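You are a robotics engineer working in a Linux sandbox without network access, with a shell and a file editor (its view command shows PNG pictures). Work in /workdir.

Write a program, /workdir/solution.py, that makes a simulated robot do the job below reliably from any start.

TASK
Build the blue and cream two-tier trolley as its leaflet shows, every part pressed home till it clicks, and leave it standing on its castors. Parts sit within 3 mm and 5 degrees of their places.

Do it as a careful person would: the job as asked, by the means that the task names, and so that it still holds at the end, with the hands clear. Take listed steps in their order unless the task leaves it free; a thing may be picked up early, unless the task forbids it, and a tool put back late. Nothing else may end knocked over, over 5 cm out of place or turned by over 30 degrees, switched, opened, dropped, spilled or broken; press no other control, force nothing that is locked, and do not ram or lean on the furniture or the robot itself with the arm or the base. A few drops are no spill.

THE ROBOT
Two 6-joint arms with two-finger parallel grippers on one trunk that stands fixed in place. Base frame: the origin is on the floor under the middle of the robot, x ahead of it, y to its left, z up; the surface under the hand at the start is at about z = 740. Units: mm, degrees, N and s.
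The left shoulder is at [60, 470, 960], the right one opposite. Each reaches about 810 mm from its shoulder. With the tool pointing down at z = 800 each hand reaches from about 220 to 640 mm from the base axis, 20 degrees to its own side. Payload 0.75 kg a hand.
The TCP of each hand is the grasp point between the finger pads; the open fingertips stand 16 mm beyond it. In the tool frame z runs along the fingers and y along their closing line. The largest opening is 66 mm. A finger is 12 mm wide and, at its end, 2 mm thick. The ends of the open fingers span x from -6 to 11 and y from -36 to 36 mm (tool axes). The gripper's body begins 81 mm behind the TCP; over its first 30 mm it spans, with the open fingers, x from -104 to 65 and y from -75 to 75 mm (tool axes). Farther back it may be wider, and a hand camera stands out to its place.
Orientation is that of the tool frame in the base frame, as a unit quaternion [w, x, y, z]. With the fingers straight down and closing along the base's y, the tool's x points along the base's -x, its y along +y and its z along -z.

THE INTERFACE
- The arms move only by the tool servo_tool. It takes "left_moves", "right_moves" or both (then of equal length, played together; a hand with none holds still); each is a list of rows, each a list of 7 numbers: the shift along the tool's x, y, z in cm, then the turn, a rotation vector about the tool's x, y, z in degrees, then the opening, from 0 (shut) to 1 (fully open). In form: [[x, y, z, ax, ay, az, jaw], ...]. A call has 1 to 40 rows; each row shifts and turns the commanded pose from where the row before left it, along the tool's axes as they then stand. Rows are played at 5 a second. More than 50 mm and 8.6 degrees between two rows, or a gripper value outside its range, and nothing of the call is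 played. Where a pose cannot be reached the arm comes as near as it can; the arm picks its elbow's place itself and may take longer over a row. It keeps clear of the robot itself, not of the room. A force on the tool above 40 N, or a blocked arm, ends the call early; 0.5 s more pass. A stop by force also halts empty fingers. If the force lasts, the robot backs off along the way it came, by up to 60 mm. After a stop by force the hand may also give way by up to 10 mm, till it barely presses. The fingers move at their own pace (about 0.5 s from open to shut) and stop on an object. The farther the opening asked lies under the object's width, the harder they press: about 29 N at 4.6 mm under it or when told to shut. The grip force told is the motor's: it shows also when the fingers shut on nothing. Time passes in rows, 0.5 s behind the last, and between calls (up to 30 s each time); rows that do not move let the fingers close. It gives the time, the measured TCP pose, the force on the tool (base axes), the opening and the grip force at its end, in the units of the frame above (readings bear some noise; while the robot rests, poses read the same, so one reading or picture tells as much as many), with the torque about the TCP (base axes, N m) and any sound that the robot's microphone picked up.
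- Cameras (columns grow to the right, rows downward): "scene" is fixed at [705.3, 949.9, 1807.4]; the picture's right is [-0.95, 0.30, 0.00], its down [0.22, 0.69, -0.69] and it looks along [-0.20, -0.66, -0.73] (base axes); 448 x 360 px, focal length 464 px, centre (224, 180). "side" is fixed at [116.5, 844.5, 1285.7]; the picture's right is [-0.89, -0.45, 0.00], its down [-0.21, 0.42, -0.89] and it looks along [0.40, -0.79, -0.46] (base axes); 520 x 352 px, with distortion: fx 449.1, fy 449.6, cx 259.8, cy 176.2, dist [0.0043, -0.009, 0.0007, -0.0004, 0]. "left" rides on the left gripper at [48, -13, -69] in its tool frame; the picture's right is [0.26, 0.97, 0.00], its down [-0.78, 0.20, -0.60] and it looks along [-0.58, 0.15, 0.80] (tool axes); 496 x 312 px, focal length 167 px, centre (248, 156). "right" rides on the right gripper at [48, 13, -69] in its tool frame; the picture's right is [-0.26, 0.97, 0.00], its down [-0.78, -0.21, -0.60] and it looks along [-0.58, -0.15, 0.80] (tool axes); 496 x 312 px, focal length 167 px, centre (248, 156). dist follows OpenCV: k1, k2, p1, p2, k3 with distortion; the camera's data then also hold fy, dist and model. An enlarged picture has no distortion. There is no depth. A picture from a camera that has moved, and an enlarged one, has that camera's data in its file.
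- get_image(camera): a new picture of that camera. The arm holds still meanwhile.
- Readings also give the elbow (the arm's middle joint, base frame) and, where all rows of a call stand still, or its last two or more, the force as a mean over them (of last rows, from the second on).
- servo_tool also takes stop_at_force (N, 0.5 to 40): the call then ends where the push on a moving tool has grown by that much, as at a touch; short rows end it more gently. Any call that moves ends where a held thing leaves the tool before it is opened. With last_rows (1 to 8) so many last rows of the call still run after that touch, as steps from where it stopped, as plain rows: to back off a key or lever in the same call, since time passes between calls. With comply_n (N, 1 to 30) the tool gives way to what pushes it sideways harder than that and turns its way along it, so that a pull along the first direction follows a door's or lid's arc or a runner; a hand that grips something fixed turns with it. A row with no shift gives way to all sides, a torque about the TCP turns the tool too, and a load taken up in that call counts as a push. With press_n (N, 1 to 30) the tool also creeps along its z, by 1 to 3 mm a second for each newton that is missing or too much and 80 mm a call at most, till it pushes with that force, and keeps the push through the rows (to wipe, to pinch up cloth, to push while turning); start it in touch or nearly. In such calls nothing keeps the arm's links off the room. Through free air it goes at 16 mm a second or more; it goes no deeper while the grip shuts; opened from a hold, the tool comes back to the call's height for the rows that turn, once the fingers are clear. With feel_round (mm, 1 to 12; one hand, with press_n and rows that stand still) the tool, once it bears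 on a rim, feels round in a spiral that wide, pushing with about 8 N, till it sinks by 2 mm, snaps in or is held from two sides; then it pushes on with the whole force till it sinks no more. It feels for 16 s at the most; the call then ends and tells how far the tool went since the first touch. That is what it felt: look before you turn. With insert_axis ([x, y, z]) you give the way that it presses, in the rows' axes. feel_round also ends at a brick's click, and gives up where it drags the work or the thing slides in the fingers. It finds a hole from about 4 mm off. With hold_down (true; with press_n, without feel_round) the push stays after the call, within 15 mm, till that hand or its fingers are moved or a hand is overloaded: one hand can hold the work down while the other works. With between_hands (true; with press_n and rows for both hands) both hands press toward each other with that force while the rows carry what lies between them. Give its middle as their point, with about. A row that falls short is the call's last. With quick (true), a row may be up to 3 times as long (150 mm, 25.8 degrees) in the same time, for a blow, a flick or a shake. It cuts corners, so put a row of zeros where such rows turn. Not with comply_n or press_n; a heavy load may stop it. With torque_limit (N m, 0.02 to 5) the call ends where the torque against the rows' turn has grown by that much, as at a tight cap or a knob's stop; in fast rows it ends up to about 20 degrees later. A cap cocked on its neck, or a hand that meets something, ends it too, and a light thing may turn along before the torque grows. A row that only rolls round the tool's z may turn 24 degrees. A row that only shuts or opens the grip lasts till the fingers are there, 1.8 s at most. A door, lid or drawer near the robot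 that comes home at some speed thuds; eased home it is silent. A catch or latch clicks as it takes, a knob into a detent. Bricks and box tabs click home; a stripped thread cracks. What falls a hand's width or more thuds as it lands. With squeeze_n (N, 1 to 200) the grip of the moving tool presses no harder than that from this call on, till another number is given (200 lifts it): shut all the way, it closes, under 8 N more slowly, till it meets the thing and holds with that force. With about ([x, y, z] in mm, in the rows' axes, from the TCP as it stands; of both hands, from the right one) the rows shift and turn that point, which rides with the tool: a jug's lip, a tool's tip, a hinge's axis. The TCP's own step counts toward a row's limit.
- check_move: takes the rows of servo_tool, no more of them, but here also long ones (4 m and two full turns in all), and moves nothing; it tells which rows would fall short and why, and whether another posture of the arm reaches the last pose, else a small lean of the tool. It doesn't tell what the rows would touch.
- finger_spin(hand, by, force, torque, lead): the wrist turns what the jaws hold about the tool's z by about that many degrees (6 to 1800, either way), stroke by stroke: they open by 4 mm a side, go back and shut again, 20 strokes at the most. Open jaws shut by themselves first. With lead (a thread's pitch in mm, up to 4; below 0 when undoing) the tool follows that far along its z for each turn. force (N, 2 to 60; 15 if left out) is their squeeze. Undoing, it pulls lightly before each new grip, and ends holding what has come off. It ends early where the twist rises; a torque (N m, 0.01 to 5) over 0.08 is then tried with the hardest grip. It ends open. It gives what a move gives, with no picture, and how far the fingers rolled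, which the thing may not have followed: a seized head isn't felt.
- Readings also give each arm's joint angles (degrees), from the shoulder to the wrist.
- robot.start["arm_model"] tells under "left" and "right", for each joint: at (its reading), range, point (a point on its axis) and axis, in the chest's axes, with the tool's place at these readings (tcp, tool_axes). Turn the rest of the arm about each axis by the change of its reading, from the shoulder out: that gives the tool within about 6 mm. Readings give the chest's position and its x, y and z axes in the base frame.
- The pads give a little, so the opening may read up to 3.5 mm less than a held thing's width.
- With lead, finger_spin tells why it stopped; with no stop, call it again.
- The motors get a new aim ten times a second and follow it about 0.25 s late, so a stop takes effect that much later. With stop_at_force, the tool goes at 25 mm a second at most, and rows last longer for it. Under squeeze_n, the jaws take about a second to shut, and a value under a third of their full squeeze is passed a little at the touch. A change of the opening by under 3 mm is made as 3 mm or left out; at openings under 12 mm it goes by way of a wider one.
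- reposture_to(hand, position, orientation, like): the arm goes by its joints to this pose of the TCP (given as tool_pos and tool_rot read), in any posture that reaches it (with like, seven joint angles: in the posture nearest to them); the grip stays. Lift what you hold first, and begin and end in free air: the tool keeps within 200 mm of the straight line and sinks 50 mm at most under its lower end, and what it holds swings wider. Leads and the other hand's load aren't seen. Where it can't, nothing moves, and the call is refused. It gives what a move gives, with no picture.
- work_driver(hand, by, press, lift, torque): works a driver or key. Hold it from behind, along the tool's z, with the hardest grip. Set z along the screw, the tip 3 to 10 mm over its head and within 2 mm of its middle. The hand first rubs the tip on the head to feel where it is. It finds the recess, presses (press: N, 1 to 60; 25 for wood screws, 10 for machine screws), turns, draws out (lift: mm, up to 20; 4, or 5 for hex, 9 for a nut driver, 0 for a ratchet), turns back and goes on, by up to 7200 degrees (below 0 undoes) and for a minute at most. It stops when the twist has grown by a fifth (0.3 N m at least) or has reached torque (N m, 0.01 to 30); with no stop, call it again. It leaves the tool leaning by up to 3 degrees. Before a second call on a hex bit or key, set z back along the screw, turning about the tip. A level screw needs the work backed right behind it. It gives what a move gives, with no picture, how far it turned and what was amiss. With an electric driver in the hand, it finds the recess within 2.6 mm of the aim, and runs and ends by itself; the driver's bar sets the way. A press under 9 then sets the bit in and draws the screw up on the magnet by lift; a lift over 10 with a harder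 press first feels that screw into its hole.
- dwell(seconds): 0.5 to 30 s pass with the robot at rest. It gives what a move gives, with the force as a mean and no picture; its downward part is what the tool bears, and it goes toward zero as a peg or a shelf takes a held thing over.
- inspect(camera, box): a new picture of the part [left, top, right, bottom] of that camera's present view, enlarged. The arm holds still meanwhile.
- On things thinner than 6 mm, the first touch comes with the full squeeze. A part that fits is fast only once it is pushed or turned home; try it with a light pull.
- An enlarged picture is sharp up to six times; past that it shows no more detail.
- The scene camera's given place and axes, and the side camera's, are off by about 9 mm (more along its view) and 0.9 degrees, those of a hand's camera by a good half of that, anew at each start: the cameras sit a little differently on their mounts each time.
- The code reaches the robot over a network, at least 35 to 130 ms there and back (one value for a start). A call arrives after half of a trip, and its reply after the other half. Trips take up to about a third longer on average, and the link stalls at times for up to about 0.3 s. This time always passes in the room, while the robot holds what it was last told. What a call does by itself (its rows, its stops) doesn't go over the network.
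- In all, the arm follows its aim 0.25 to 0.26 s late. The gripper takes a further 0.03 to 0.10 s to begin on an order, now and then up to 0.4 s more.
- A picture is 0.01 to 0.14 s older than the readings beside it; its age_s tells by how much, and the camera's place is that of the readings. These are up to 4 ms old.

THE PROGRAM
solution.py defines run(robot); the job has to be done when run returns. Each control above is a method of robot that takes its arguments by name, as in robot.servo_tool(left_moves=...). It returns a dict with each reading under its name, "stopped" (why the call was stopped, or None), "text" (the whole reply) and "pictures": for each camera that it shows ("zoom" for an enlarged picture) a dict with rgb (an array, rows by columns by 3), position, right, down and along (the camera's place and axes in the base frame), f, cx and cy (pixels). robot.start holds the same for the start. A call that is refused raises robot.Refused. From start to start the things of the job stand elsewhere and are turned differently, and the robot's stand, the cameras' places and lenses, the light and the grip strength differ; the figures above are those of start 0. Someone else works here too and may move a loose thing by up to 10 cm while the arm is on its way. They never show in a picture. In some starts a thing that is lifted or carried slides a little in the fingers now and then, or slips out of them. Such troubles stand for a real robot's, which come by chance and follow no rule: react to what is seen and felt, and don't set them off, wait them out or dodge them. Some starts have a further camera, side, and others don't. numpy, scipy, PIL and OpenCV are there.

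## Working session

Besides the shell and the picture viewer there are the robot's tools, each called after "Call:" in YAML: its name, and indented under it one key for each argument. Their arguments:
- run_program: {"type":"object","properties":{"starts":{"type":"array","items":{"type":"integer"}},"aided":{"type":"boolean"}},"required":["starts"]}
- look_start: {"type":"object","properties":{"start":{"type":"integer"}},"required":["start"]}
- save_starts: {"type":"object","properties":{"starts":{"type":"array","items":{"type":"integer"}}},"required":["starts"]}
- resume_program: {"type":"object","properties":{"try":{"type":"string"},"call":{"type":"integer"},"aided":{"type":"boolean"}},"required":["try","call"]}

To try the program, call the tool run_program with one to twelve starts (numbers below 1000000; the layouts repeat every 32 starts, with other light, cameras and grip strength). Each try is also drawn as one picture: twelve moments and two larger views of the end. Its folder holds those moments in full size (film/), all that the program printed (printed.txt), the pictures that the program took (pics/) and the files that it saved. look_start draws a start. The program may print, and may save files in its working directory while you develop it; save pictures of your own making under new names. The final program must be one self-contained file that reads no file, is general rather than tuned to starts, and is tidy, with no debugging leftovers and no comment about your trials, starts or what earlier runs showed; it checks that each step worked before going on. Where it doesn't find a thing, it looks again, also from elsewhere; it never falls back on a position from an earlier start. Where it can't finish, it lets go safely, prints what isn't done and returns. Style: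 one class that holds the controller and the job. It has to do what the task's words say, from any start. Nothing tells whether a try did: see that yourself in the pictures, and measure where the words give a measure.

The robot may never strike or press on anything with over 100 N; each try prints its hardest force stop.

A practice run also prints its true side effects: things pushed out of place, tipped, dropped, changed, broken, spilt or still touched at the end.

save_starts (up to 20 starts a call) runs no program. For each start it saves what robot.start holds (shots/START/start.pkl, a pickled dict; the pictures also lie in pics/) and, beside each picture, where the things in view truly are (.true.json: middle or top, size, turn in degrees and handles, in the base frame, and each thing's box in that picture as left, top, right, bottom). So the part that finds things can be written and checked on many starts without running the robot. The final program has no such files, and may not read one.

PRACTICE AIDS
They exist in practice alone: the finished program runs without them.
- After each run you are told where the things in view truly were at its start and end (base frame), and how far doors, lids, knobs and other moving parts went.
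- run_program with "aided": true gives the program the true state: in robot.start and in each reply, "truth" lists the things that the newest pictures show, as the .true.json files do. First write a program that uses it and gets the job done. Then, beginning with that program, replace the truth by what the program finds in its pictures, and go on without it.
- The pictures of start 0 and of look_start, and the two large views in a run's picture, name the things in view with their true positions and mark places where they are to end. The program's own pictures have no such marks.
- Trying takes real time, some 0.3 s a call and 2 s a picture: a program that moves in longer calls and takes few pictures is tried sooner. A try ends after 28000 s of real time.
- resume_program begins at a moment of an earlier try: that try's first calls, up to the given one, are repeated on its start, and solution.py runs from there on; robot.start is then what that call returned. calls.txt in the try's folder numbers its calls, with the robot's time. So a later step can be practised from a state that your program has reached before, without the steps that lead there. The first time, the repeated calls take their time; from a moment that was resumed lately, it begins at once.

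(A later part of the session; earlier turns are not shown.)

```bash
cd /workdir && wc -l src/*.py && cat mk.sh && cat src/10_math.py src/20_pattern.py
```

```text
   238 src/10_math.py
   125 src/20_pattern.py
   313 src/30_parts.py
   359 src/50_control.py
   401 src/60_survey.py
   624 src/70_handle.py
     3 src/90_run.py
  2063 total
#!/bin/bash
cd /workdir && cat src/[0-9]*.py > main.py && python3 -c "import main"
"""Builds the two-tier trolley: castors, turn over, tubes, upper tray, end caps.

Lengths are in mm, angles in degrees and forces in N; a pose is a 4 x 4 matrix.
The arms calibrate themselves on the pinwheel pattern of the blue tray, and all
places are measured in the frame that results, with the table top at TABLE.
"""
from itertools import product
from types import SimpleNamespace as Record

import cv2
import numpy as np
from scipy.spatial import cKDTree
from scipy.spatial.transform import Rotation

X, Y, Z = np.eye(3)
HANDS = ("left", "right")
SIDE = {"left": 1, "right": -1}
OTHER = {"left": "right", "right": "left"}
TABLE = 740.0


# ---------------------------------------------------------------- geometry

def rot(vector):
    return Rotation.from_rotvec(np.asarray(vector, float), degrees=True).as_matrix()


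def rotvec(R):
    return Rotation.from_matrix(R).as_rotvec(degrees=True)


def about(axis, angle):
    """Rotation matrices about coordinate axis 0, 1 or 2."""
    angle = np.radians(angle)
    R = np.zeros(np.shape(angle) + (3, 3))
    i, j = (axis + 1) % 3, (axis + 2) % 3
    R[..., axis, axis] = 1
    R[..., i, i] = R[..., j, j] = np.cos(angle)
    R[..., j, i] = np.sin(angle)
    R[..., i, j] = -np.sin(angle)
    return R


def norm(v):
    return np.linalg.norm(v, axis=-1)


def unit(v):
    return np.asarray(v, float) / norm(v)[..., None]


def heading(v):
    return np.degrees(np.arctan2(v[..., 1], v[..., 0]))


def frame(R=np.eye(3), p=(0, 0, 0)):
    R, p = np.asarray(R, float), np.asarray(p, float)
    T = np.zeros(np.broadcast_shapes(R.shape[:-2], p.shape[:-1]) + (4, 4))
    T[..., :3, :3], T[..., :3, 3], T[..., 3, 3] = R, p, 1
    return T


def shift(p):
    return frame(p=p)


def turn(axis, angle):
    return frame(about(axis, angle))


def twist(x):
    return frame(rot(x[:3]), x[3:6])


def inv(T):
    R = np.swapaxes(T[..., :3, :3], -1, -2)
    return frame(R, -(R @ T[..., :3, 3:])[..., 0])


def place(T, points):
    """Points given in the axes of T (one pose or many), in the outer axes."""
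    points = np.asarray(points, float)
    origin = T[..., None, :3, 3] if points.ndim > 1 else T[..., :3, 3]
    return points @ np.swapaxes(T[..., :3, :3], -1, -2) + origin


def between(A, B, n):
    """n poses on the straight way from A (left out) to B."""
    s = np.arange(1, n + 1)[:, None] / n
    R = rot(s * rotvec(B[:3, :3] @ A[:3, :3].T)) @ A[:3, :3]
    return frame(R, A[:3, 3] + s * (B[:3, 3] - A[:3, 3]))


def squared(R):
    u, _, vt = np.linalg.svd(R)
    return u @ vt


def flat(xy, z=0.0):
    return np.c_[xy, np.full(len(xy), z)]


def grid(*values):
    """The columns of all combinations of the values."""
    return np.array(list(product(*values)), float).T


def box(T, size):
    return Record(T=T, half=np.array(size, float) / 2)


def box_distance(solid, points):
    d = np.abs((points - solid.T[:3, 3]) @ solid.T[:3, :3]) - solid.half
    return norm(np.maximum(d, 0)) + np.minimum(d.max(-1), 0)


def fit(residual, x, weights, scales, step=0.02):
    """Robust Gauss-Newton fit with a prior that pulls x to zero."""
    x, weights = np.array(x, float), np.asarray(weights, float)
    for scale in scales:
        r = residual(x)
        J = np.array([residual(x + d) - r for d in step * np.eye(len(x))]) / step
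        Jw = J / (1 + (r / scale) ** 2) ** 2
        x -= np.linalg.solve(Jw @ J.T + np.diag(weights ** 2 + 1e-3), Jw @ r + weights ** 2 * x)
    return x


# ---------------------------------------------------------------- the arms

UPPER_ARM, FOREARM, HAND = np.array([59.55, 0, 300]), 300.0, 199.75
JOINT_RANGE = np.array([[-172, 172], [-100, 67], [28, 172], [-168, 168], [-100, 121], [-168, 168]])
JOINT_SIGN = {"left": np.array([-1, 1, 1, -1, 1, -1]), "right": np.ones(6)}
SAG = np.array([0, 0.158, 0.17, 1.3, 1.1, 0])            # degrees per N m of own weight
GIVE = np.array([1.33, 0.21, 0.23, 3.0, 1.3, 3.0])       # degrees per N m of load
FRICTION = np.array([0.22, 0.25, 0.27, 0.1, 0.07, 0.26])  # degrees by which a joint trails,
DRAG = np.array([0, 0.064, 0.055, 0, 0, 0])               # and how many more per N m
STILL = np.array([0.015, 0.015, 0.025, 0.03, 0.02, 0.1])  # steps too small to turn a joint round for
REACH = 596.0  # of the wrist
OPENING = 66.0
PLATFORM = (410, 2000, 1690)  # what the arms stand on, as a box round the origin
IMAGE_SIZE = np.array([496, 312])


def chain(q):
    """Elbow, wrist and tool pose from the shoulder, for joint angles q."""
    base = about(2, q[..., 0])
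    elbow = base @ about(1, q[..., 1]) @ UPPER_ARM
    forearm = base @ about(1, q[..., 1] + q[..., 2])
    wrist = elbow + FOREARM * forearm[..., 2]
    R = forearm @ about(2, q[..., 3]) @ about(1, q[..., 4]) @ about(2, q[..., 5])
    return elbow, wrist, frame(R, wrist + HAND * R[..., 2])


def unchain(T, flip):
    """Joint angles for tool poses T (nan out of reach); flip is the sign of the wrist's bend."""
    R = T[..., :3, :3]
    wrist = T[..., :3, 3] - HAND * R[..., 2]
    upper, far = norm(UPPER_ARM), norm(wrist)
    crank = np.degrees(np.arctan2(UPPER_ARM[0], UPPER_ARM[2]))
    with np.errstate(invalid="ignore"):
        bend = np.arccos((far ** 2 - upper ** 2 - FOREARM ** 2) / (2 * upper * FOREARM))
        rise = np.arccos((far ** 2 + upper ** 2 - FOREARM ** 2) / (2 * upper * far))
    q1 = heading(wrist)
    q2 = np.degrees(np.arctan2(norm(wrist[..., :2]), wrist[..., 2]) - rise) - crank
    q3 = np.degrees(bend) + crank
    M = np.swapaxes(about(2, q1) @ about(1, q2 + q3), -1, -2) @ R
    q4 = heading(flip * M[..., :2, 2])
    q5 = np.degrees(np.arctan2(flip * norm(M[..., :2, 2]), M[..., 2, 2]))
    q6 = np.degrees(np.arctan2(flip * M[..., 2, 1], -flip * M[..., 2, 0]))
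    return np.stack([q1, q2, q3, q4, q5, q6], -1)


def allowed(q):
    return ((q > JOINT_RANGE[:, 0]) & (q < JOINT_RANGE[:, 1])).all(-1)


def strain(q):
    """A cost for postures near full stretch, near a joint's end or with a straight wrist."""
    ends = np.minimum(q - JOINT_RANGE[:, 0], JOINT_RANGE[:, 1] - q)
    bend = np.abs(q[..., 4])
    cost = 30 * (np.clip(1 - ends / [20, 20, 36, 20, 20, 20], 0, 1) ** 2).sum(-1) + 40 * np.clip(2 - bend / 18, 0, 2) ** 2
    return np.where(allowed(q) & (bend > 13), cost + 0.08 * np.abs(q[..., 3]), np.inf)


def weight_torque(q):
    """What the arm's own weight asks of each joint, in N m."""
    elbow, wrist, T = chain(q)
    pitch = about(2, q[..., 0])[..., 1]
    bend = (about(2, q[..., 0]) @ about(1, q[..., 1] + q[..., 2]) @ about(2, q[..., 3]))[..., 1]
    hand = 53 * T[..., :3, 2]
    forearm = hand + 1.2 * (wrist - elbow)
    moments = [0 * hand, forearm + 2.01 * elbow, forearm, hand, hand, 0 * hand]
    axes = [pitch, pitch, pitch, unit(wrist - elbow), bend, bend]
    return np.stack([9.81e-3 * (np.cross(Z, m) * a).sum(-1) for m, a in zip(moments, axes)], -1)


def jacobian(q, point):
    """How a point of the tool moves with each joint, in mm per degree."""
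    p = place(chain(q + np.r_[np.zeros((1, 6)), 0.01 * np.eye(6)])[2], point)
    return (p[1:] - p[0]).T / 0.01


def torques(q, point, force):
    """What the joints must add, in N m, for a point of the tool to exert a force."""
    return np.degrees(force @ jacobian(q, point)) / 1000


def command_for(q, sense, load=0):
    """What the joints must be told so that, moving in that sense, they reach q and exert a load."""
    weight = weight_torque(q)
    return q - SAG * weight + GIVE * load + sense * (FRICTION + DRAG * np.abs(load - weight))


def camera_mount(hand):
    s = SIDE[hand]
    axes = [[0.2565 * s, 0.9665, 0], [-0.776, 0.205 * s, -0.5965], [-0.576, 0.1543 * s, 0.8025]]
    return frame(squared(np.array(axes).T), [48, -13.3 * s, -69.5])


def pointing(yaw, tilt, roll=0):
    """Tool axes: fingers down, then tilted toward the heading yaw, then rolled about themselves."""
    return about(2, yaw) @ about(1, -np.asarray(tilt)) @ np.diag([-1.0, 1, -1]) @ about(2, roll)


def hand_spheres(hand, opening):
    """Spheres (x, y, z, radius) that cover the gripper, with a margin that grows from the tips."""
    spheres = []
    for z, side in product((15, 11, 6, 0, -8, -18, -30, -44, -60), (1, -1)):
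        radius = np.interp(z, [-60, -30, 0, 15], [13, 10.5, 3.2, 1.2])
        low, high = np.interp(z, [-60, -30, 15], [-24, -18, -2.5]), np.interp(z, [-60, -30, 15], [31, 20, 9.5])
        y = side * (opening / 2 + radius + 0.05 * (16 - z))
        for x in np.linspace(low + radius, high - radius, 3):
            spheres.append([x, y, z, radius + 0.04 * (15 - z)])
    spheres += [[x, y, -96, 29] for x, y in product((-13, 13), (-54, -27, 0, 27, 54))]
    spheres += [[50, y - 13 * SIDE[hand], -82, 24] for y in (-10, 10)]
    spheres += [[-55, 0, -114, 33], [-84, 0, -118, 33], [0, 0, -135, 40], [0, 0, -170, 40]]
    return np.array(spheres)


# ---------------------------------------------------------------- the trays
# A tray's frame lies in the middle of its underside: x along it, z toward its rim.

TRAY = np.array([298.0, 177.0, 34.0])
FLOOR = 2.5  # where the pattern seems to lie when it is seen from the open side
SOCKETS = np.array([[x, y, 0] for x, y in product((140.3, -140.3), (79.6, -79.6))])
WALLS = np.array([147.8, 87.3])
CASTOR_HEIGHT = 35.1
PITCH = np.array([33.84, 30.82])
PETALS = 9.15 * about(2, 32.5 + 90 * np.arange(4))[:, :2, 0]
CELLS = np.array(list(product(range(-8, 16), range(-8, 13), range(4))))
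LATTICE = (CELLS[:, :2] - [3.5, 2]) * PITCH + PETALS[CELLS[:, 2]]
LATTICE_TREE = cKDTree(LATTICE)


def punched(i, j):
    """Whether the floor has a pinwheel in cell (i, j)."""
    return (i >= 0) & (i < 8) & (j >= 0) & (j < 5) & ~((j == 2) & ((i == 3) | (i == 4)))


def tray_box(T):
    return box(T @ shift(Z * TRAY[2] / 2), TRAY)


def project(view, points):
    p = place(inv(view.T), points)
    return view.centre + view.f * p[..., :2] / np.maximum(p[..., 2:], 1)


def onto(view, plane, pixels):
    """Where the pixels' rays meet the plane z = 0 of a frame, in that frame."""
    T = inv(plane) @ view.T
    rays = flat((pixels - view.centre) / view.f, 1) @ T[:3, :3].T
    return (T[:3, 3] - rays * (T[2, 3] / rays[:, 2:]))[:, :2]


def rectify(view, plane, extent, scale):
    """The picture as it lies on a plane, within +-extent, and where it covers the plane."""
    u, v = np.meshgrid(*(np.arange(-e, e, 1 / scale, dtype=np.float32) for e in extent))
    T = (inv(view.T) @ plane).astype(np.float32)
    x, y, z = (T[i, 0] * u + T[i, 1] * v + T[i, 3] for i in range(3))
    u, v = (np.float32(c - 0.5) + np.float32(view.f) * a / np.maximum(z, 1) for c, a in zip(view.centre, (x, y)))
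    height, width = view.rgb.shape[:2]
    seen = (z > 20) & (u > 0) & (u < width - 1) & (v > 0) & (v < height - 1)
    image = cv2.remap(view.rgb, np.clip(u, -1, width), np.clip(v, -1, height), cv2.INTER_LINEAR,
                      borderMode=cv2.BORDER_REPLICATE)
    return image.astype(np.float32), seen


def refine_plane(view, plane, points, pixels):
    K = np.array([[view.f, 0, view.centre[0]], [0, view.f, view.centre[1]], [0, 0, 1]])
    T = inv(view.T) @ plane
    r, t = cv2.solvePnPRefineLM(flat(points), np.ascontiguousarray(pixels), K, None,
                                cv2.Rodrigues(T[:3, :3])[0], T[:3, 3:].copy())
    return view.T @ frame(cv2.Rodrigues(r)[0], t.ravel())


def petal_spots(view, plane, extent=(230, 230), scale=1.5):
    """The middles of petal-sized dark spots, on the plane."""
    image, seen = rectify(view, plane, extent, scale)
    light = cv2.GaussianBlur(image[..., 2], (0, 0), 0.7)
    ground = cv2.morphologyEx(light, cv2.MORPH_CLOSE, np.ones((int(11 * scale) | 1,) * 2))
    dark = (light < 0.78 * (ground + 1)) | ~seen
    _, _, stats, middles = cv2.connectedComponentsWithStats(dark.astype(np.uint8), connectivity=4)
    area = stats[:, 4] / scale ** 2
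    return middles[(area > 22) & (area < 100) & (stats[:, 2:4].max(1) < 17 * scale)] / scale - extent


def seed_lattice(spots, tree, seed):
    """Lays the lattice on the spots round one of them: (pose in the plane, spots, lattice points)."""
    near = np.array(tree.query_ball_point(spots[seed], 42))
    offsets = (spots[near] - spots[seed]) @ [1, 1j]
    best, least = None, np.inf
    for neighbour, petal, way in product(tree.query(spots[seed], 3)[1][1:], (0, 1), (1, -1)):
        home = LATTICE[(CELLS == [3, 2, petal]).all(1)][0]
        spin = (PETALS[(petal + way) % 4] - PETALS[petal]) @ [1, 1j] / ((spots[neighbour] - spots[seed]) @ [1, 1j])
        turned = offsets * spin / abs(spin)
        miss, index = LATTICE_TREE.query(np.c_[turned.real, turned.imag] + home)
        if (miss < 5).sum() < 8:
            continue
        affine = np.linalg.lstsq(flat(spots[near][miss < 5], 1), LATTICE[index[miss < 5]], rcond=None)[0]
        miss, index = LATTICE_TREE.query(flat(spots[near], 1) @ affine)
        cost = np.minimum(miss, 3).mean() + 8 * np.abs(np.linalg.svd(affine[:2])[1] - 1).sum()
        if cost < least and (miss < 3).sum() >= 8:
            pose = shift([*spots[seed], 0]) @ turn(2, -np.degrees(np.angle(spin))) @ shift([*-home, 0])
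            best, least = (pose, near[miss < 3], index[miss < 3]), cost
    return best


def find_pattern(view, guess):
    """The pose of a tray's pattern near the plane of guess, or None."""
    spots = petal_spots(view, guess)
    if len(spots) < 20:
        return None
    pixels, tree = project(view, place(guess, flat(spots))), cKDTree(spots)
    regular = np.abs(tree.query(spots, 3)[0][:, 1:] - 13).max(1) < 2.5
    crowd = regular * np.array([len(near) for near in tree.query_ball_point(spots, 36)])
    used, cells, pose = np.zeros(len(spots), bool), None, None
    for seed in np.argsort(-crowd)[:10]:
        start = None if used[seed] or used.mean() > 0.7 else seed_lattice(spots, tree, seed)
        if start is None:
            continue
        T = refine_plane(view, guess @ start[0], LATTICE[start[2]], pixels[start[1]])
        for radius, tolerance in ((60, 3), (90, 3), (140, 2.5), (400, 2.5), (400, 1.3)):
            miss, index = LATTICE_TREE.query(onto(view, T, pixels))
            good = (miss < tolerance) & (norm(spots - spots[seed]) < radius)
            if good.sum() < 8:
                break
            T = refine_plane(view, T, LATTICE[index[good]], pixels[good])
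        if good.sum() > max(used.sum(), 19):
            used, cells, pose = good, index[good], T
    if pose is None:
        return None
    (i, j), expected = CELLS[cells, :2].T, place(inv(pose), guess[:3, 3])[:2]
    ranking = sorted(((punched(i - a, j - b).sum() - norm(PITCH * [a, b] - expected) / 25, a, b)
                      for a, b in product(range(-5, 6), range(-4, 5))), reverse=True)
    score, a, b = ranking[0]
    inside = punched(i - a, j - b)
    points, pixels = LATTICE[cells[inside]] - PITCH * [a, b], pixels[used][inside]
    pose = refine_plane(view, pose @ shift([*PITCH * [a, b], 0]), points, pixels)
    if pose[:3, 0] @ guess[:3, 0] < 0:
        pose, points = pose @ turn(2, 180), -points
    return Record(T=pose, points=points, pixels=pixels, view=view, lead=score - ranking[1][0])
```

```bash
cd /workdir && cat src/30_parts.py
```

```text
def level(T, height):
    """The pose of a tray that lies flat at that height, either way up."""
    return frame(about(2, heading(T[:3, 0])) @ about(0, 180 * (T[2, 2] < 0)), [*T[:2, 3], height])


# ---------------------------------------------------------------- the small parts
# A part's frame lies at the end that goes into a socket, z along the part. A castor's wheel
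# trails toward x and turns about y. Shapes are lists of convex pieces.

def lathe(*profile, arc=(0, 345), n=24):
    circle = about(2, np.linspace(*arc, n))[:, :2, 0]
    return np.vstack([flat(radius * circle, z) for radius, z in profile])


AXLE = np.array([8.5, 0, 36.3])
WHEEL = frame(np.c_[X, Z, -Y], AXLE)
TUBE_LENGTH, TUBE_PITCH, TUBE_HEIGHTS = 180.0, 45.0, (22.0, 6.2)
END_FOR_END = shift(Z * TUBE_LENGTH) @ turn(0, 180)
SHAPES = {
    "castor": [lathe((5.4, 0), (6.2, 1.2), (6.2, 15)), lathe((7.85, 15), (7.85, 18)), lathe((6.9, 18), (6.9, 32)),
               place(WHEEL, lathe((13, -11.9), (13.8, -11), (13.8, 11), (13, 11.9))),
               place(WHEEL, lathe((16.1, -10.5), (16.1, 10.5), arc=(-177, -10), n=12))],
    "cap": [lathe((5.4, 0), (6.2, 1.2), (6.2, 9)), lathe((9.1, 9), (9.1, 17.5), (7, 22))],
    "tube": [lathe((6.2, 0), (6.2, TUBE_LENGTH))]}
MIDDLE = {"castor": np.array([5, 0, 28.0]), "cap": np.array([0, 0, 14.0]), "tube": Z * TUBE_LENGTH / 2}
RESTS = {  # the ways in which a part comes to lie
    "castor": [about(1, pitch) for pitch in (59, -91, 0, 15, 35)] + [about(0, 90), about(0, -90)],
    "cap": [about(1, 90), np.eye(3), about(1, 180)]}
BLOCKS = {"cap strip": (50, (200, 44, 14)), "castor block": (60, (236, 56, 22))}  # hole pitch, size
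TRAY_BLUE = np.array([0.70, 1, 1.22])
FINGER = ((18, -4, 11, 4), (-30, -20, 21, 24), (-50, -26, 33, 31), (-75, -32, 33, 38))  # z, x range, thickness
CALIBRATION_VIEWS = (  # yaw, tilt and roll of the left tool, and the camera's distance
    (0, 0, 0, 230), (10, 25, -30, 260), (-30, 30, 40, 210), (-45, 45, 0, 300), (-50, 80, 25, 260),
    (-85, 70, -50, 250), (-80, 25, 20, 200), (-140, 10, 0, 240), (-100, -15, 0, 170), (-60, 0, 60, 280),
    (-40, 15, -70, 170), (-10, 50, 60, 220))


def part_box(kind, T):
    points = np.vstack(SHAPES[kind])
    return box(T @ shift((points.min(0) + points.max(0)) / 2), np.ptp(points, axis=0) - 2)


def corners(solid, margin=0):
    return place(solid.T, grid((1, -1), (1, -1), (1, -1)).T * (solid.half + margin))


def paint(image, pixels, value=1):
    """Fills the convex hull of the pixels."""
    hull = cv2.convexHull(np.round((np.clip(pixels, -4000, 4000) - 0.5) * 8).astype(np.int32))
    cv2.fillConvexPoly(image, hull, value, shift=3)


def hues(rgb, blur=0.8):
    """Red over green and green over blue, as logarithms, and the brightness."""
    light = np.log(cv2.GaussianBlur(rgb.astype(np.float32), (0, 0), blur) + 4)
    return light[..., 0] - light[..., 1], light[..., 1] - light[..., 2], np.exp(light[..., 1])


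def blueness(rgb):
    """From -1 on wood, paper and cream plastic to 1 on blue plastic."""
    red, green, _ = hues(rgb)
    return np.clip(-(red + green + 0.12) / 0.12, -1, 1)


def partness(rgb):
    """Like blueness, but it takes in the castors' dark grey hubs and cuts edges in their middle."""
    r, g, b = cv2.split(cv2.GaussianBlur(rgb.astype(np.float32), (0, 0), 0.9))
    share = np.interp(r, [60, 110], [0.82, 1.05]).astype(np.float32)
    return np.clip((b - share * r - 2) / (0.1 * r + 4), -1, 1)


def creamness(rgb, wood=0.115):
    """From -1 on wood and blue plastic to 1 on cream plastic."""
    red, green, light = hues(rgb)
    return np.clip(np.minimum((wood - red) / 0.06, np.maximum((green - 0.07) / 0.06, (light - 235) / 10)), -1, 1)


def bar(length, width, yaw, reach, at=(0, 0)):
    """A square picture, reach pixels from middle to edge, of a turned rectangle."""
    u, v = np.meshgrid(*[np.arange(-reach, reach + 1)] * 2)
    p = np.stack([u, v], -1) @ about(2, yaw)[:2, :2] - at
    return np.clip(np.array([length, width]) / 2 + 0.5 - np.abs(p), 0, 1).prod(-1).astype(np.float32)


def best_turns(image, kernel, yaws):
    """The best response of a turned kernel at each pixel, and the yaw that gives it."""
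    responses = np.array([cv2.filter2D(image, -1, kernel(yaw), borderType=cv2.BORDER_CONSTANT) for yaw in yaws])
    return responses.max(0), np.asarray(yaws)[responses.argmax(0)]


def edge_points(evidence, covered):
    """Points, finer than a pixel, where the evidence changes its sign."""
    contours, _ = cv2.findContours((evidence > 0).astype(np.uint8), cv2.RETR_LIST, cv2.CHAIN_APPROX_NONE)
    u, v = np.vstack([c[::3, 0] for c in contours if len(c) > 60] + [np.zeros((0, 2), int)]).T
    blocked = cv2.dilate(np.pad(covered[1:-1, 1:-1], 1, constant_values=True).astype(np.uint8), np.ones((7, 7)))
    u, v = u[blocked[v, u] == 0], v[blocked[v, u] == 0]
    slope = np.c_[cv2.Sobel(evidence, -1, 1, 0)[v, u], cv2.Sobel(evidence, -1, 0, 1)[v, u]] / 8
    steep = norm(slope)[:, None] + 1e-6
    return np.c_[u, v] + 0.5 - slope / steep * np.clip(evidence[v, u, None] / steep, 0, 1)


def outline_distance(view, T, shape, pixels):
    """How far the pixels lie outside the outline of a shape, in mm at the shape."""
    distances = []
    for piece in shape:
        hull = cv2.convexHull(project(view, place(T, piece)).astype(np.float32))[:, 0].astype(float)
        edges = np.roll(hull, -1, 0) - hull
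        long = norm(edges) > 0.05
        normals = unit(edges[long]) @ [[0, -1], [1, 0]]
        distances.append((pixels @ normals.T - (hull[long] * normals).sum(1)).max(1))
    return np.min(distances, 0) * place(inv(view.T), place(T, shape[-1].mean(0)))[2] / view.f


def fit_outline(views, T, kind, prior, reach=(3, 2, 1.2, 0.8)):
    """Moves a part, from T, until its outline lies on the edges in the views.

    The prior weighs turns about and shifts along the part's own axes.
    """
    def pose(x):
        return T @ shift(MIDDLE[kind]) @ twist(x) @ shift(-MIDDLE[kind])

    x = np.zeros(6)
    for limit in reach:
        near = [v.edges[np.abs(outline_distance(v, pose(x), SHAPES[kind], v.edges)) < 1.5 * limit] for v in views]
        x = fit(lambda x: np.concatenate([outline_distance(v, pose(x), SHAPES[kind], p) for v, p in zip(views, near)]),
                x, prior, [limit, limit], step=0.05)
    return pose(x)


def agreement(views, T, kind):
    """The mean evidence inside the outline of a part, over the views."""
    total, area = 0.0, 1.0
    for view in views:
        inside = np.zeros(view.evidence.shape, np.uint8)
        for piece in SHAPES[kind]:
            paint(inside, project(view, place(T, piece)))
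        total += view.evidence[(inside > 0) & ~view.covered].sum()
        area += ((inside > 0) & ~view.covered).sum()
    return total / area


def contour(view, T, kind):
    """Points of a part, in its own axes, that make its outline in a view, and the outline's normals there."""
    points, normals = [], []
    for piece in SHAPES[kind]:
        ends = piece[cv2.convexHull(project(view, place(T, piece)).astype(np.float32), returnPoints=False)[:, 0]]
        for a, b in zip(ends, np.roll(ends, -1, 0)):
            points += list(np.linspace(a, b, int(norm(b - a) / 2) + 1, endpoint=False))
            normal = unit(np.diff(project(view, place(T, [a, b])), axis=0)[0]) @ [[0, -1], [1, 0]]
            normals += [normal] * (len(points) - len(normals))
    pixels = project(view, place(T, points))
    u, v = np.clip(pixels, 0, np.array(view.covered.shape[::-1]) - 1).astype(int).T
    seen = (outline_distance(view, T, SHAPES[kind], pixels) > -0.2) & ~view.covered[v, u] & (norm(pixels - np.c_[u, v]) < 2)
    return np.array(points)[seen], np.array(normals)[seen]


def support(views, T, kind):
    """The share of a part's outline that runs along edges in the views."""
    near = [False]
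    for view in views:
        pixels = project(view, place(T, contour(view, T, kind)[0]))
        near += list(cKDTree(view.edges).query(pixels)[0] * norm(T[:3, 3] - view.T[:3, 3]) / view.f < 1.5)
    return np.mean(near)


def contrast(view, T, kind, poses, blur):
    """For each of the poses, which lie near T: how sharply the picture changes across the part's outline."""
    points, normals = contour(view, T, kind)
    if len(points) == 0:
        return np.zeros((len(poses), 1))
    sigma = blur * view.f / norm(T[:3, 3] - view.T[:3, 3])
    image = cv2.GaussianBlur(np.log(view.rgb + 10, dtype=np.float32), (0, 0), sigma) * np.float32(sigma / 8)
    pixels = (project(view, place(poses, points)) - 0.5).astype(np.float32)
    dx, dy = (cv2.remap(cv2.Sobel(image, -1, *way), pixels, None, cv2.INTER_LINEAR) for way in ((1, 0), (0, 1)))
    across, along = (norm(dx * n[:, :1] + dy * n[:, 1:]) for n in (normals, normals @ [[0, -1], [1, 0]]))
    return np.maximum(across - 1.5 * along, 0) / (across + 0.04)


def track(views, T, kind, plane):
    """Finds a part that may have slid or pivoted from T in the x-z plane of a frame of its own; with a score."""
    for blur, step, counts in ((0.7, 1, (11, 0, 11, 2)), (0.4, 0.5, (3, 3, 3, 2)), (0.25, 0.2, (2, 2, 2, 2))):
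        x, y, z, pivot = step * grid(*(range(-n, n + 1) for n in counts))
        pivot = pivot * (3 if kind == "castor" and step == 1 else 1)
        poses = T @ plane @ frame(about(1, 3 * pivot), np.c_[x, y, z]) @ inv(plane)
        score = np.hstack([contrast(view, T, kind, poses, blur) for view in views]).mean(1)
        best = np.argmax(score - (x ** 2 + z ** 2 + 4 * pivot ** 2 + 20 * y ** 2) / 4000)
        T = poses[best]
    return T, score[best]


def match_part(views, kind, point, floor):
    """The resting pose near a point whose outline covers most evidence, and how much that is in mm²."""
    plane, reach, play = shift([*point[:2], floor + 12]), 48, 24
    maps = []
    for view in views:
        evidence = Record(**{**vars(view), "rgb": np.where(view.covered, 0, view.evidence).astype(np.float32)})
        image, seen = rectify(evidence, plane, (reach + play, reach + play), 1)
        maps.append(image * seen)
    best = (-np.inf, None)
    for rest, yaw in product(RESTS[kind], range(0, 360, 10)):
        if kind == "cap" and abs(rest[2, 2]) > 0.9 and yaw:
            continue
        T = frame(about(2, yaw) @ rest) @ shift(-MIDDLE[kind])
        T = shift([*point[:2], floor - place(T, np.vstack(SHAPES[kind]))[:, 2].min()]) @ T
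        score = 0
        for view, image in zip(views, maps):
            shadow, eye = np.zeros((2 * reach, 2 * reach), np.float32), view.T[:3, 3] - plane[:3, 3]
            for piece in SHAPES[kind]:
                rays = place(T, piece) - view.T[:3, 3]
                paint(shadow, (eye - rays * eye[2] / rays[:, 2:])[:, :2] + reach + 0.5)
            score = score + cv2.matchTemplate(image, shadow, cv2.TM_CCORR) / len(views)
        _, top, _, at = cv2.minMaxLoc(score)
        if top > best[0]:
            best = (top, shift([at[0] - play, at[1] - play, 0]) @ T)
    return best


# ---------------------------------------------------------------- ways to hold things

PAD = np.array([3.5, 0, 16])  # the middle of the fingertips' edge, in the tool's axes
HOLDS = {  # the opening for each hold, and the widths that it may read
    "wheel": (36, 19.5, 25), "stem": (24, 9, 16), "hood": (50, 26, 34), "cap": (27, 14.5, 19.5), "tube": (26, 9, 14),
    "wall": (24, 0.7, 5), "lump": (33, 9, 28)}
KINDS = {"wheel": "castor", "stem": "castor", "hood": "castor", "cap": "cap", "lump": "cap", "tube": "tube"}
SEAT = {"castor": 15, "cap": 9, "tube": 16}
FIRM_HOOK = np.array([  # a peg's way into a socket: ahead, up, its lean, and the force
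    [-4, 9, 16, 0], [-4, 4, 16, 0], [-4, 1, 16, 1], [-4, -0.5, 16, 3], [-1, -1, 16, 4], [2, -1.5, 16, 4],
    [5, -2, 16, 4], [7, -2, 16, 4], [7, -2.5, 12, 4], [6, -3, 8, 4], [5, -4, 4, 4], [4, -5, 0, 4], [3, -7, 0, 4]])
LIGHT_HOOK = np.array([  # the same for a trolley that rolls away
    [-3, 10, 24, 0], [-3, 6, 24, 0], [-3, 3, 24, 0], [-3, 0.5, 24, 0], [-2, -1, 24, 0], [0, -1.5, 24, 0],
    [2, -2, 24, 0], [3, -2, 24, 0], [3, -3, 19, 0], [3, -4, 14, 0], [2.5, -5, 9, 0], [2, -6, 4, 0], [1.5, -8, 0, 0]])
TRAY_LANDING = np.array([[1.5, -6.5, 3, 0], [1, -7, 2, 0], [0.5, -7.5, 1, 0], [0, -8, 0, 0], [0, -11, 0, 0]])
TUBE_TOP = TRAY[2] - SEAT["tube"] + TUBE_LENGTH  # above the blue tray's underside
STOREY = TUBE_TOP - 15
FITTED = {  # the tray that takes each kind of part, and the height and size of a box round the fitted part
    "castor": ("blue", -18, [44, 44, 35]), "tube": ("blue", 105, [16, 16, 182]), "cap": ("cream", 40, [18, 18, 13])}
HOOKS = {"castor": FIRM_HOOK, "tube": LIGHT_HOOK, "cap": LIGHT_HOOK}
PUSHES = ((9, 0, 0), (16, 0, 0), (22, 0, 0), (27, 0, 0), (25, 3, 0), (25, 0, 3), (25, -3, 0), (25, 0, -3), (31, 0, 0))
CLICKS = 13  # of the castors, the tubes, the cream tray and the caps


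def upright(across, origin):
    """The frame with z up whose y lies along a level direction."""
    return frame(about(2, heading(across) - 90), origin)


def fingers(pitch, flip, tips):
    """The tool pitched about y, with the middle of its fingertips at a point."""
    return frame(about(1, pitch) @ pointing(flip, 0), tips) @ shift(-PAD)


def slope(T):
    return np.degrees(np.arcsin(T[2, 2]))


def tube_grips(along, pitch, flip, depth):
    """Tool poses, in a tube's axes, that come from its x side and lean toward its upper end."""
    return shift(np.multiply.outer(along, Z)) @ turn(1, 90) @ fingers(-pitch, flip, -np.multiply.outer(depth, Z))


def grasps(hold, T):
    """Tool poses that take a lying castor or cap by a hold, their costs, and the part's pose in the tool.

    A castor that is held by its wheel swings freely; its pose is then that of its axle, with z along the tool.
    """
    if hold == "wheel":
        pitch, flip, yaw, roll = grid(range(-50, 51, 10), (0, 180), (0, -12, 12, -24, 24), (0, -8, 8, -16, 16))
        grip = fingers(0, flip, -10 * Z)
        poses = upright(T[:3, 1], place(T, AXLE)) @ turn(2, yaw) @ turn(0, roll) @ turn(1, pitch) @ grip
        return poses, np.abs(yaw) + 1.5 * np.abs(roll) + pitch ** 2 / 80, inv(grip)
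    if hold == "tube":
        end, along, pitch, flip, roll = grid((0, 1), (50, 57, 64, 75), (0, 10, 20, 30), (0, 180), (0, -15, 15))
        lying = upright(np.cross(Z, T[:3, 2]), T[:3, 3]) @ turn(1, 90 - slope(T)) @ turn(2, 180)
        depth = np.minimum(place(T, MIDDLE["tube"])[2] - TABLE - 1.5 - pitch / 10 - np.abs(roll) / 5, 9)
        grips = tube_grips(along, pitch, flip, depth)
        poses = lying @ np.array([np.eye(4), END_FOR_END])[end.astype(int)] @ turn(2, roll) @ grips
        return poses, along / 2 + np.abs(roll) - pitch + 12 * (9 - depth), inv(grips)
    if hold == "lump":
        yaw, pitch, flip, roll = grid(range(-90, 90, 10), range(-50, 51, 5), (0, 180), (0, -10, 10))
        lying = upright(np.cross(Z, T[:3, 2]), place(T, MIDDLE["cap"]))
        poses = lying @ turn(2, yaw) @ turn(0, roll) @ fingers(pitch, flip, -np.outer(7 - np.abs(pitch) / 12 - np.abs(roll) / 4, Z))
        cost = 60 + 30 * np.abs(np.sin(np.radians(2 * yaw))) + np.abs(yaw) / 6 + np.abs(pitch) / 3 + 2 * np.abs(roll)
        return poses, cost, inv(poses) @ lying @ turn(1, 90) @ shift(-MIDDLE["cap"])
    pitch, flip, yaw, roll = grid(range(-45, 51, 5), (0, 180), (0, -6, 6), (0, -6, 6))
    lean, tilt = np.radians(pitch + slope(T)), np.radians(pitch)
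    if hold == "stem":
        along = 13.5 - 6.5 / np.cos(lean) - 4.8 * np.maximum(np.tan(lean), 0)
        cost = np.where(np.abs(pitch + slope(T) + 5) < 21, (pitch + slope(T)) ** 2 / 20, np.inf)
    else:
        along, cost = 10.7 + 6 * np.cos(tilt), 0 * pitch
    points = place(T, np.outer(along, Z))
    depth = np.minimum(points[:, 2] - TABLE - 1.2 - 6 * np.abs(np.sin(tilt)) - np.abs(roll) / 4, 6)
    sideways = -depth * np.tan(tilt) * (hold == "stem")
    grip = fingers(pitch, flip, np.c_[sideways, 0 * depth, -depth])
    poses = upright(np.cross(Z, T[:3, 2]), points) @ turn(2, yaw) @ turn(0, roll) @ grip
    cost = cost + 2 * np.abs(yaw) + 2 * np.abs(roll) + np.where(depth < 1.5, np.inf, 0)
    return poses, cost, inv(grip) @ turn(1, 90 - slope(T)) @ shift(-np.outer(along, Z))


def wall_grips(x, y, pitch, flip):
    """Tool poses, in a tray's axes, that pinch the wall at (x, y) from the open side."""
    return frame(about(2, np.where(np.abs(y) < WALLS[1], 90, 0)), np.stack([x, y, 0 * x], -1)) @ fingers(pitch, flip, Z * 12)


HOOD_GRIPS = np.array([shift([8.3, 0, 30]) @ turn(0, lean) @ turn(2, flip) @ fingers(0, 0, -Z * 7)
                       for lean, flip in product((0, 15, -15, 30, -30), (90, -90))])


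def approach(poses, back=(55, 20, 0)):
    """Ways that lead along the tool to the poses."""
    return poses[..., None, :, :] @ shift(-np.outer(back, Z))
```

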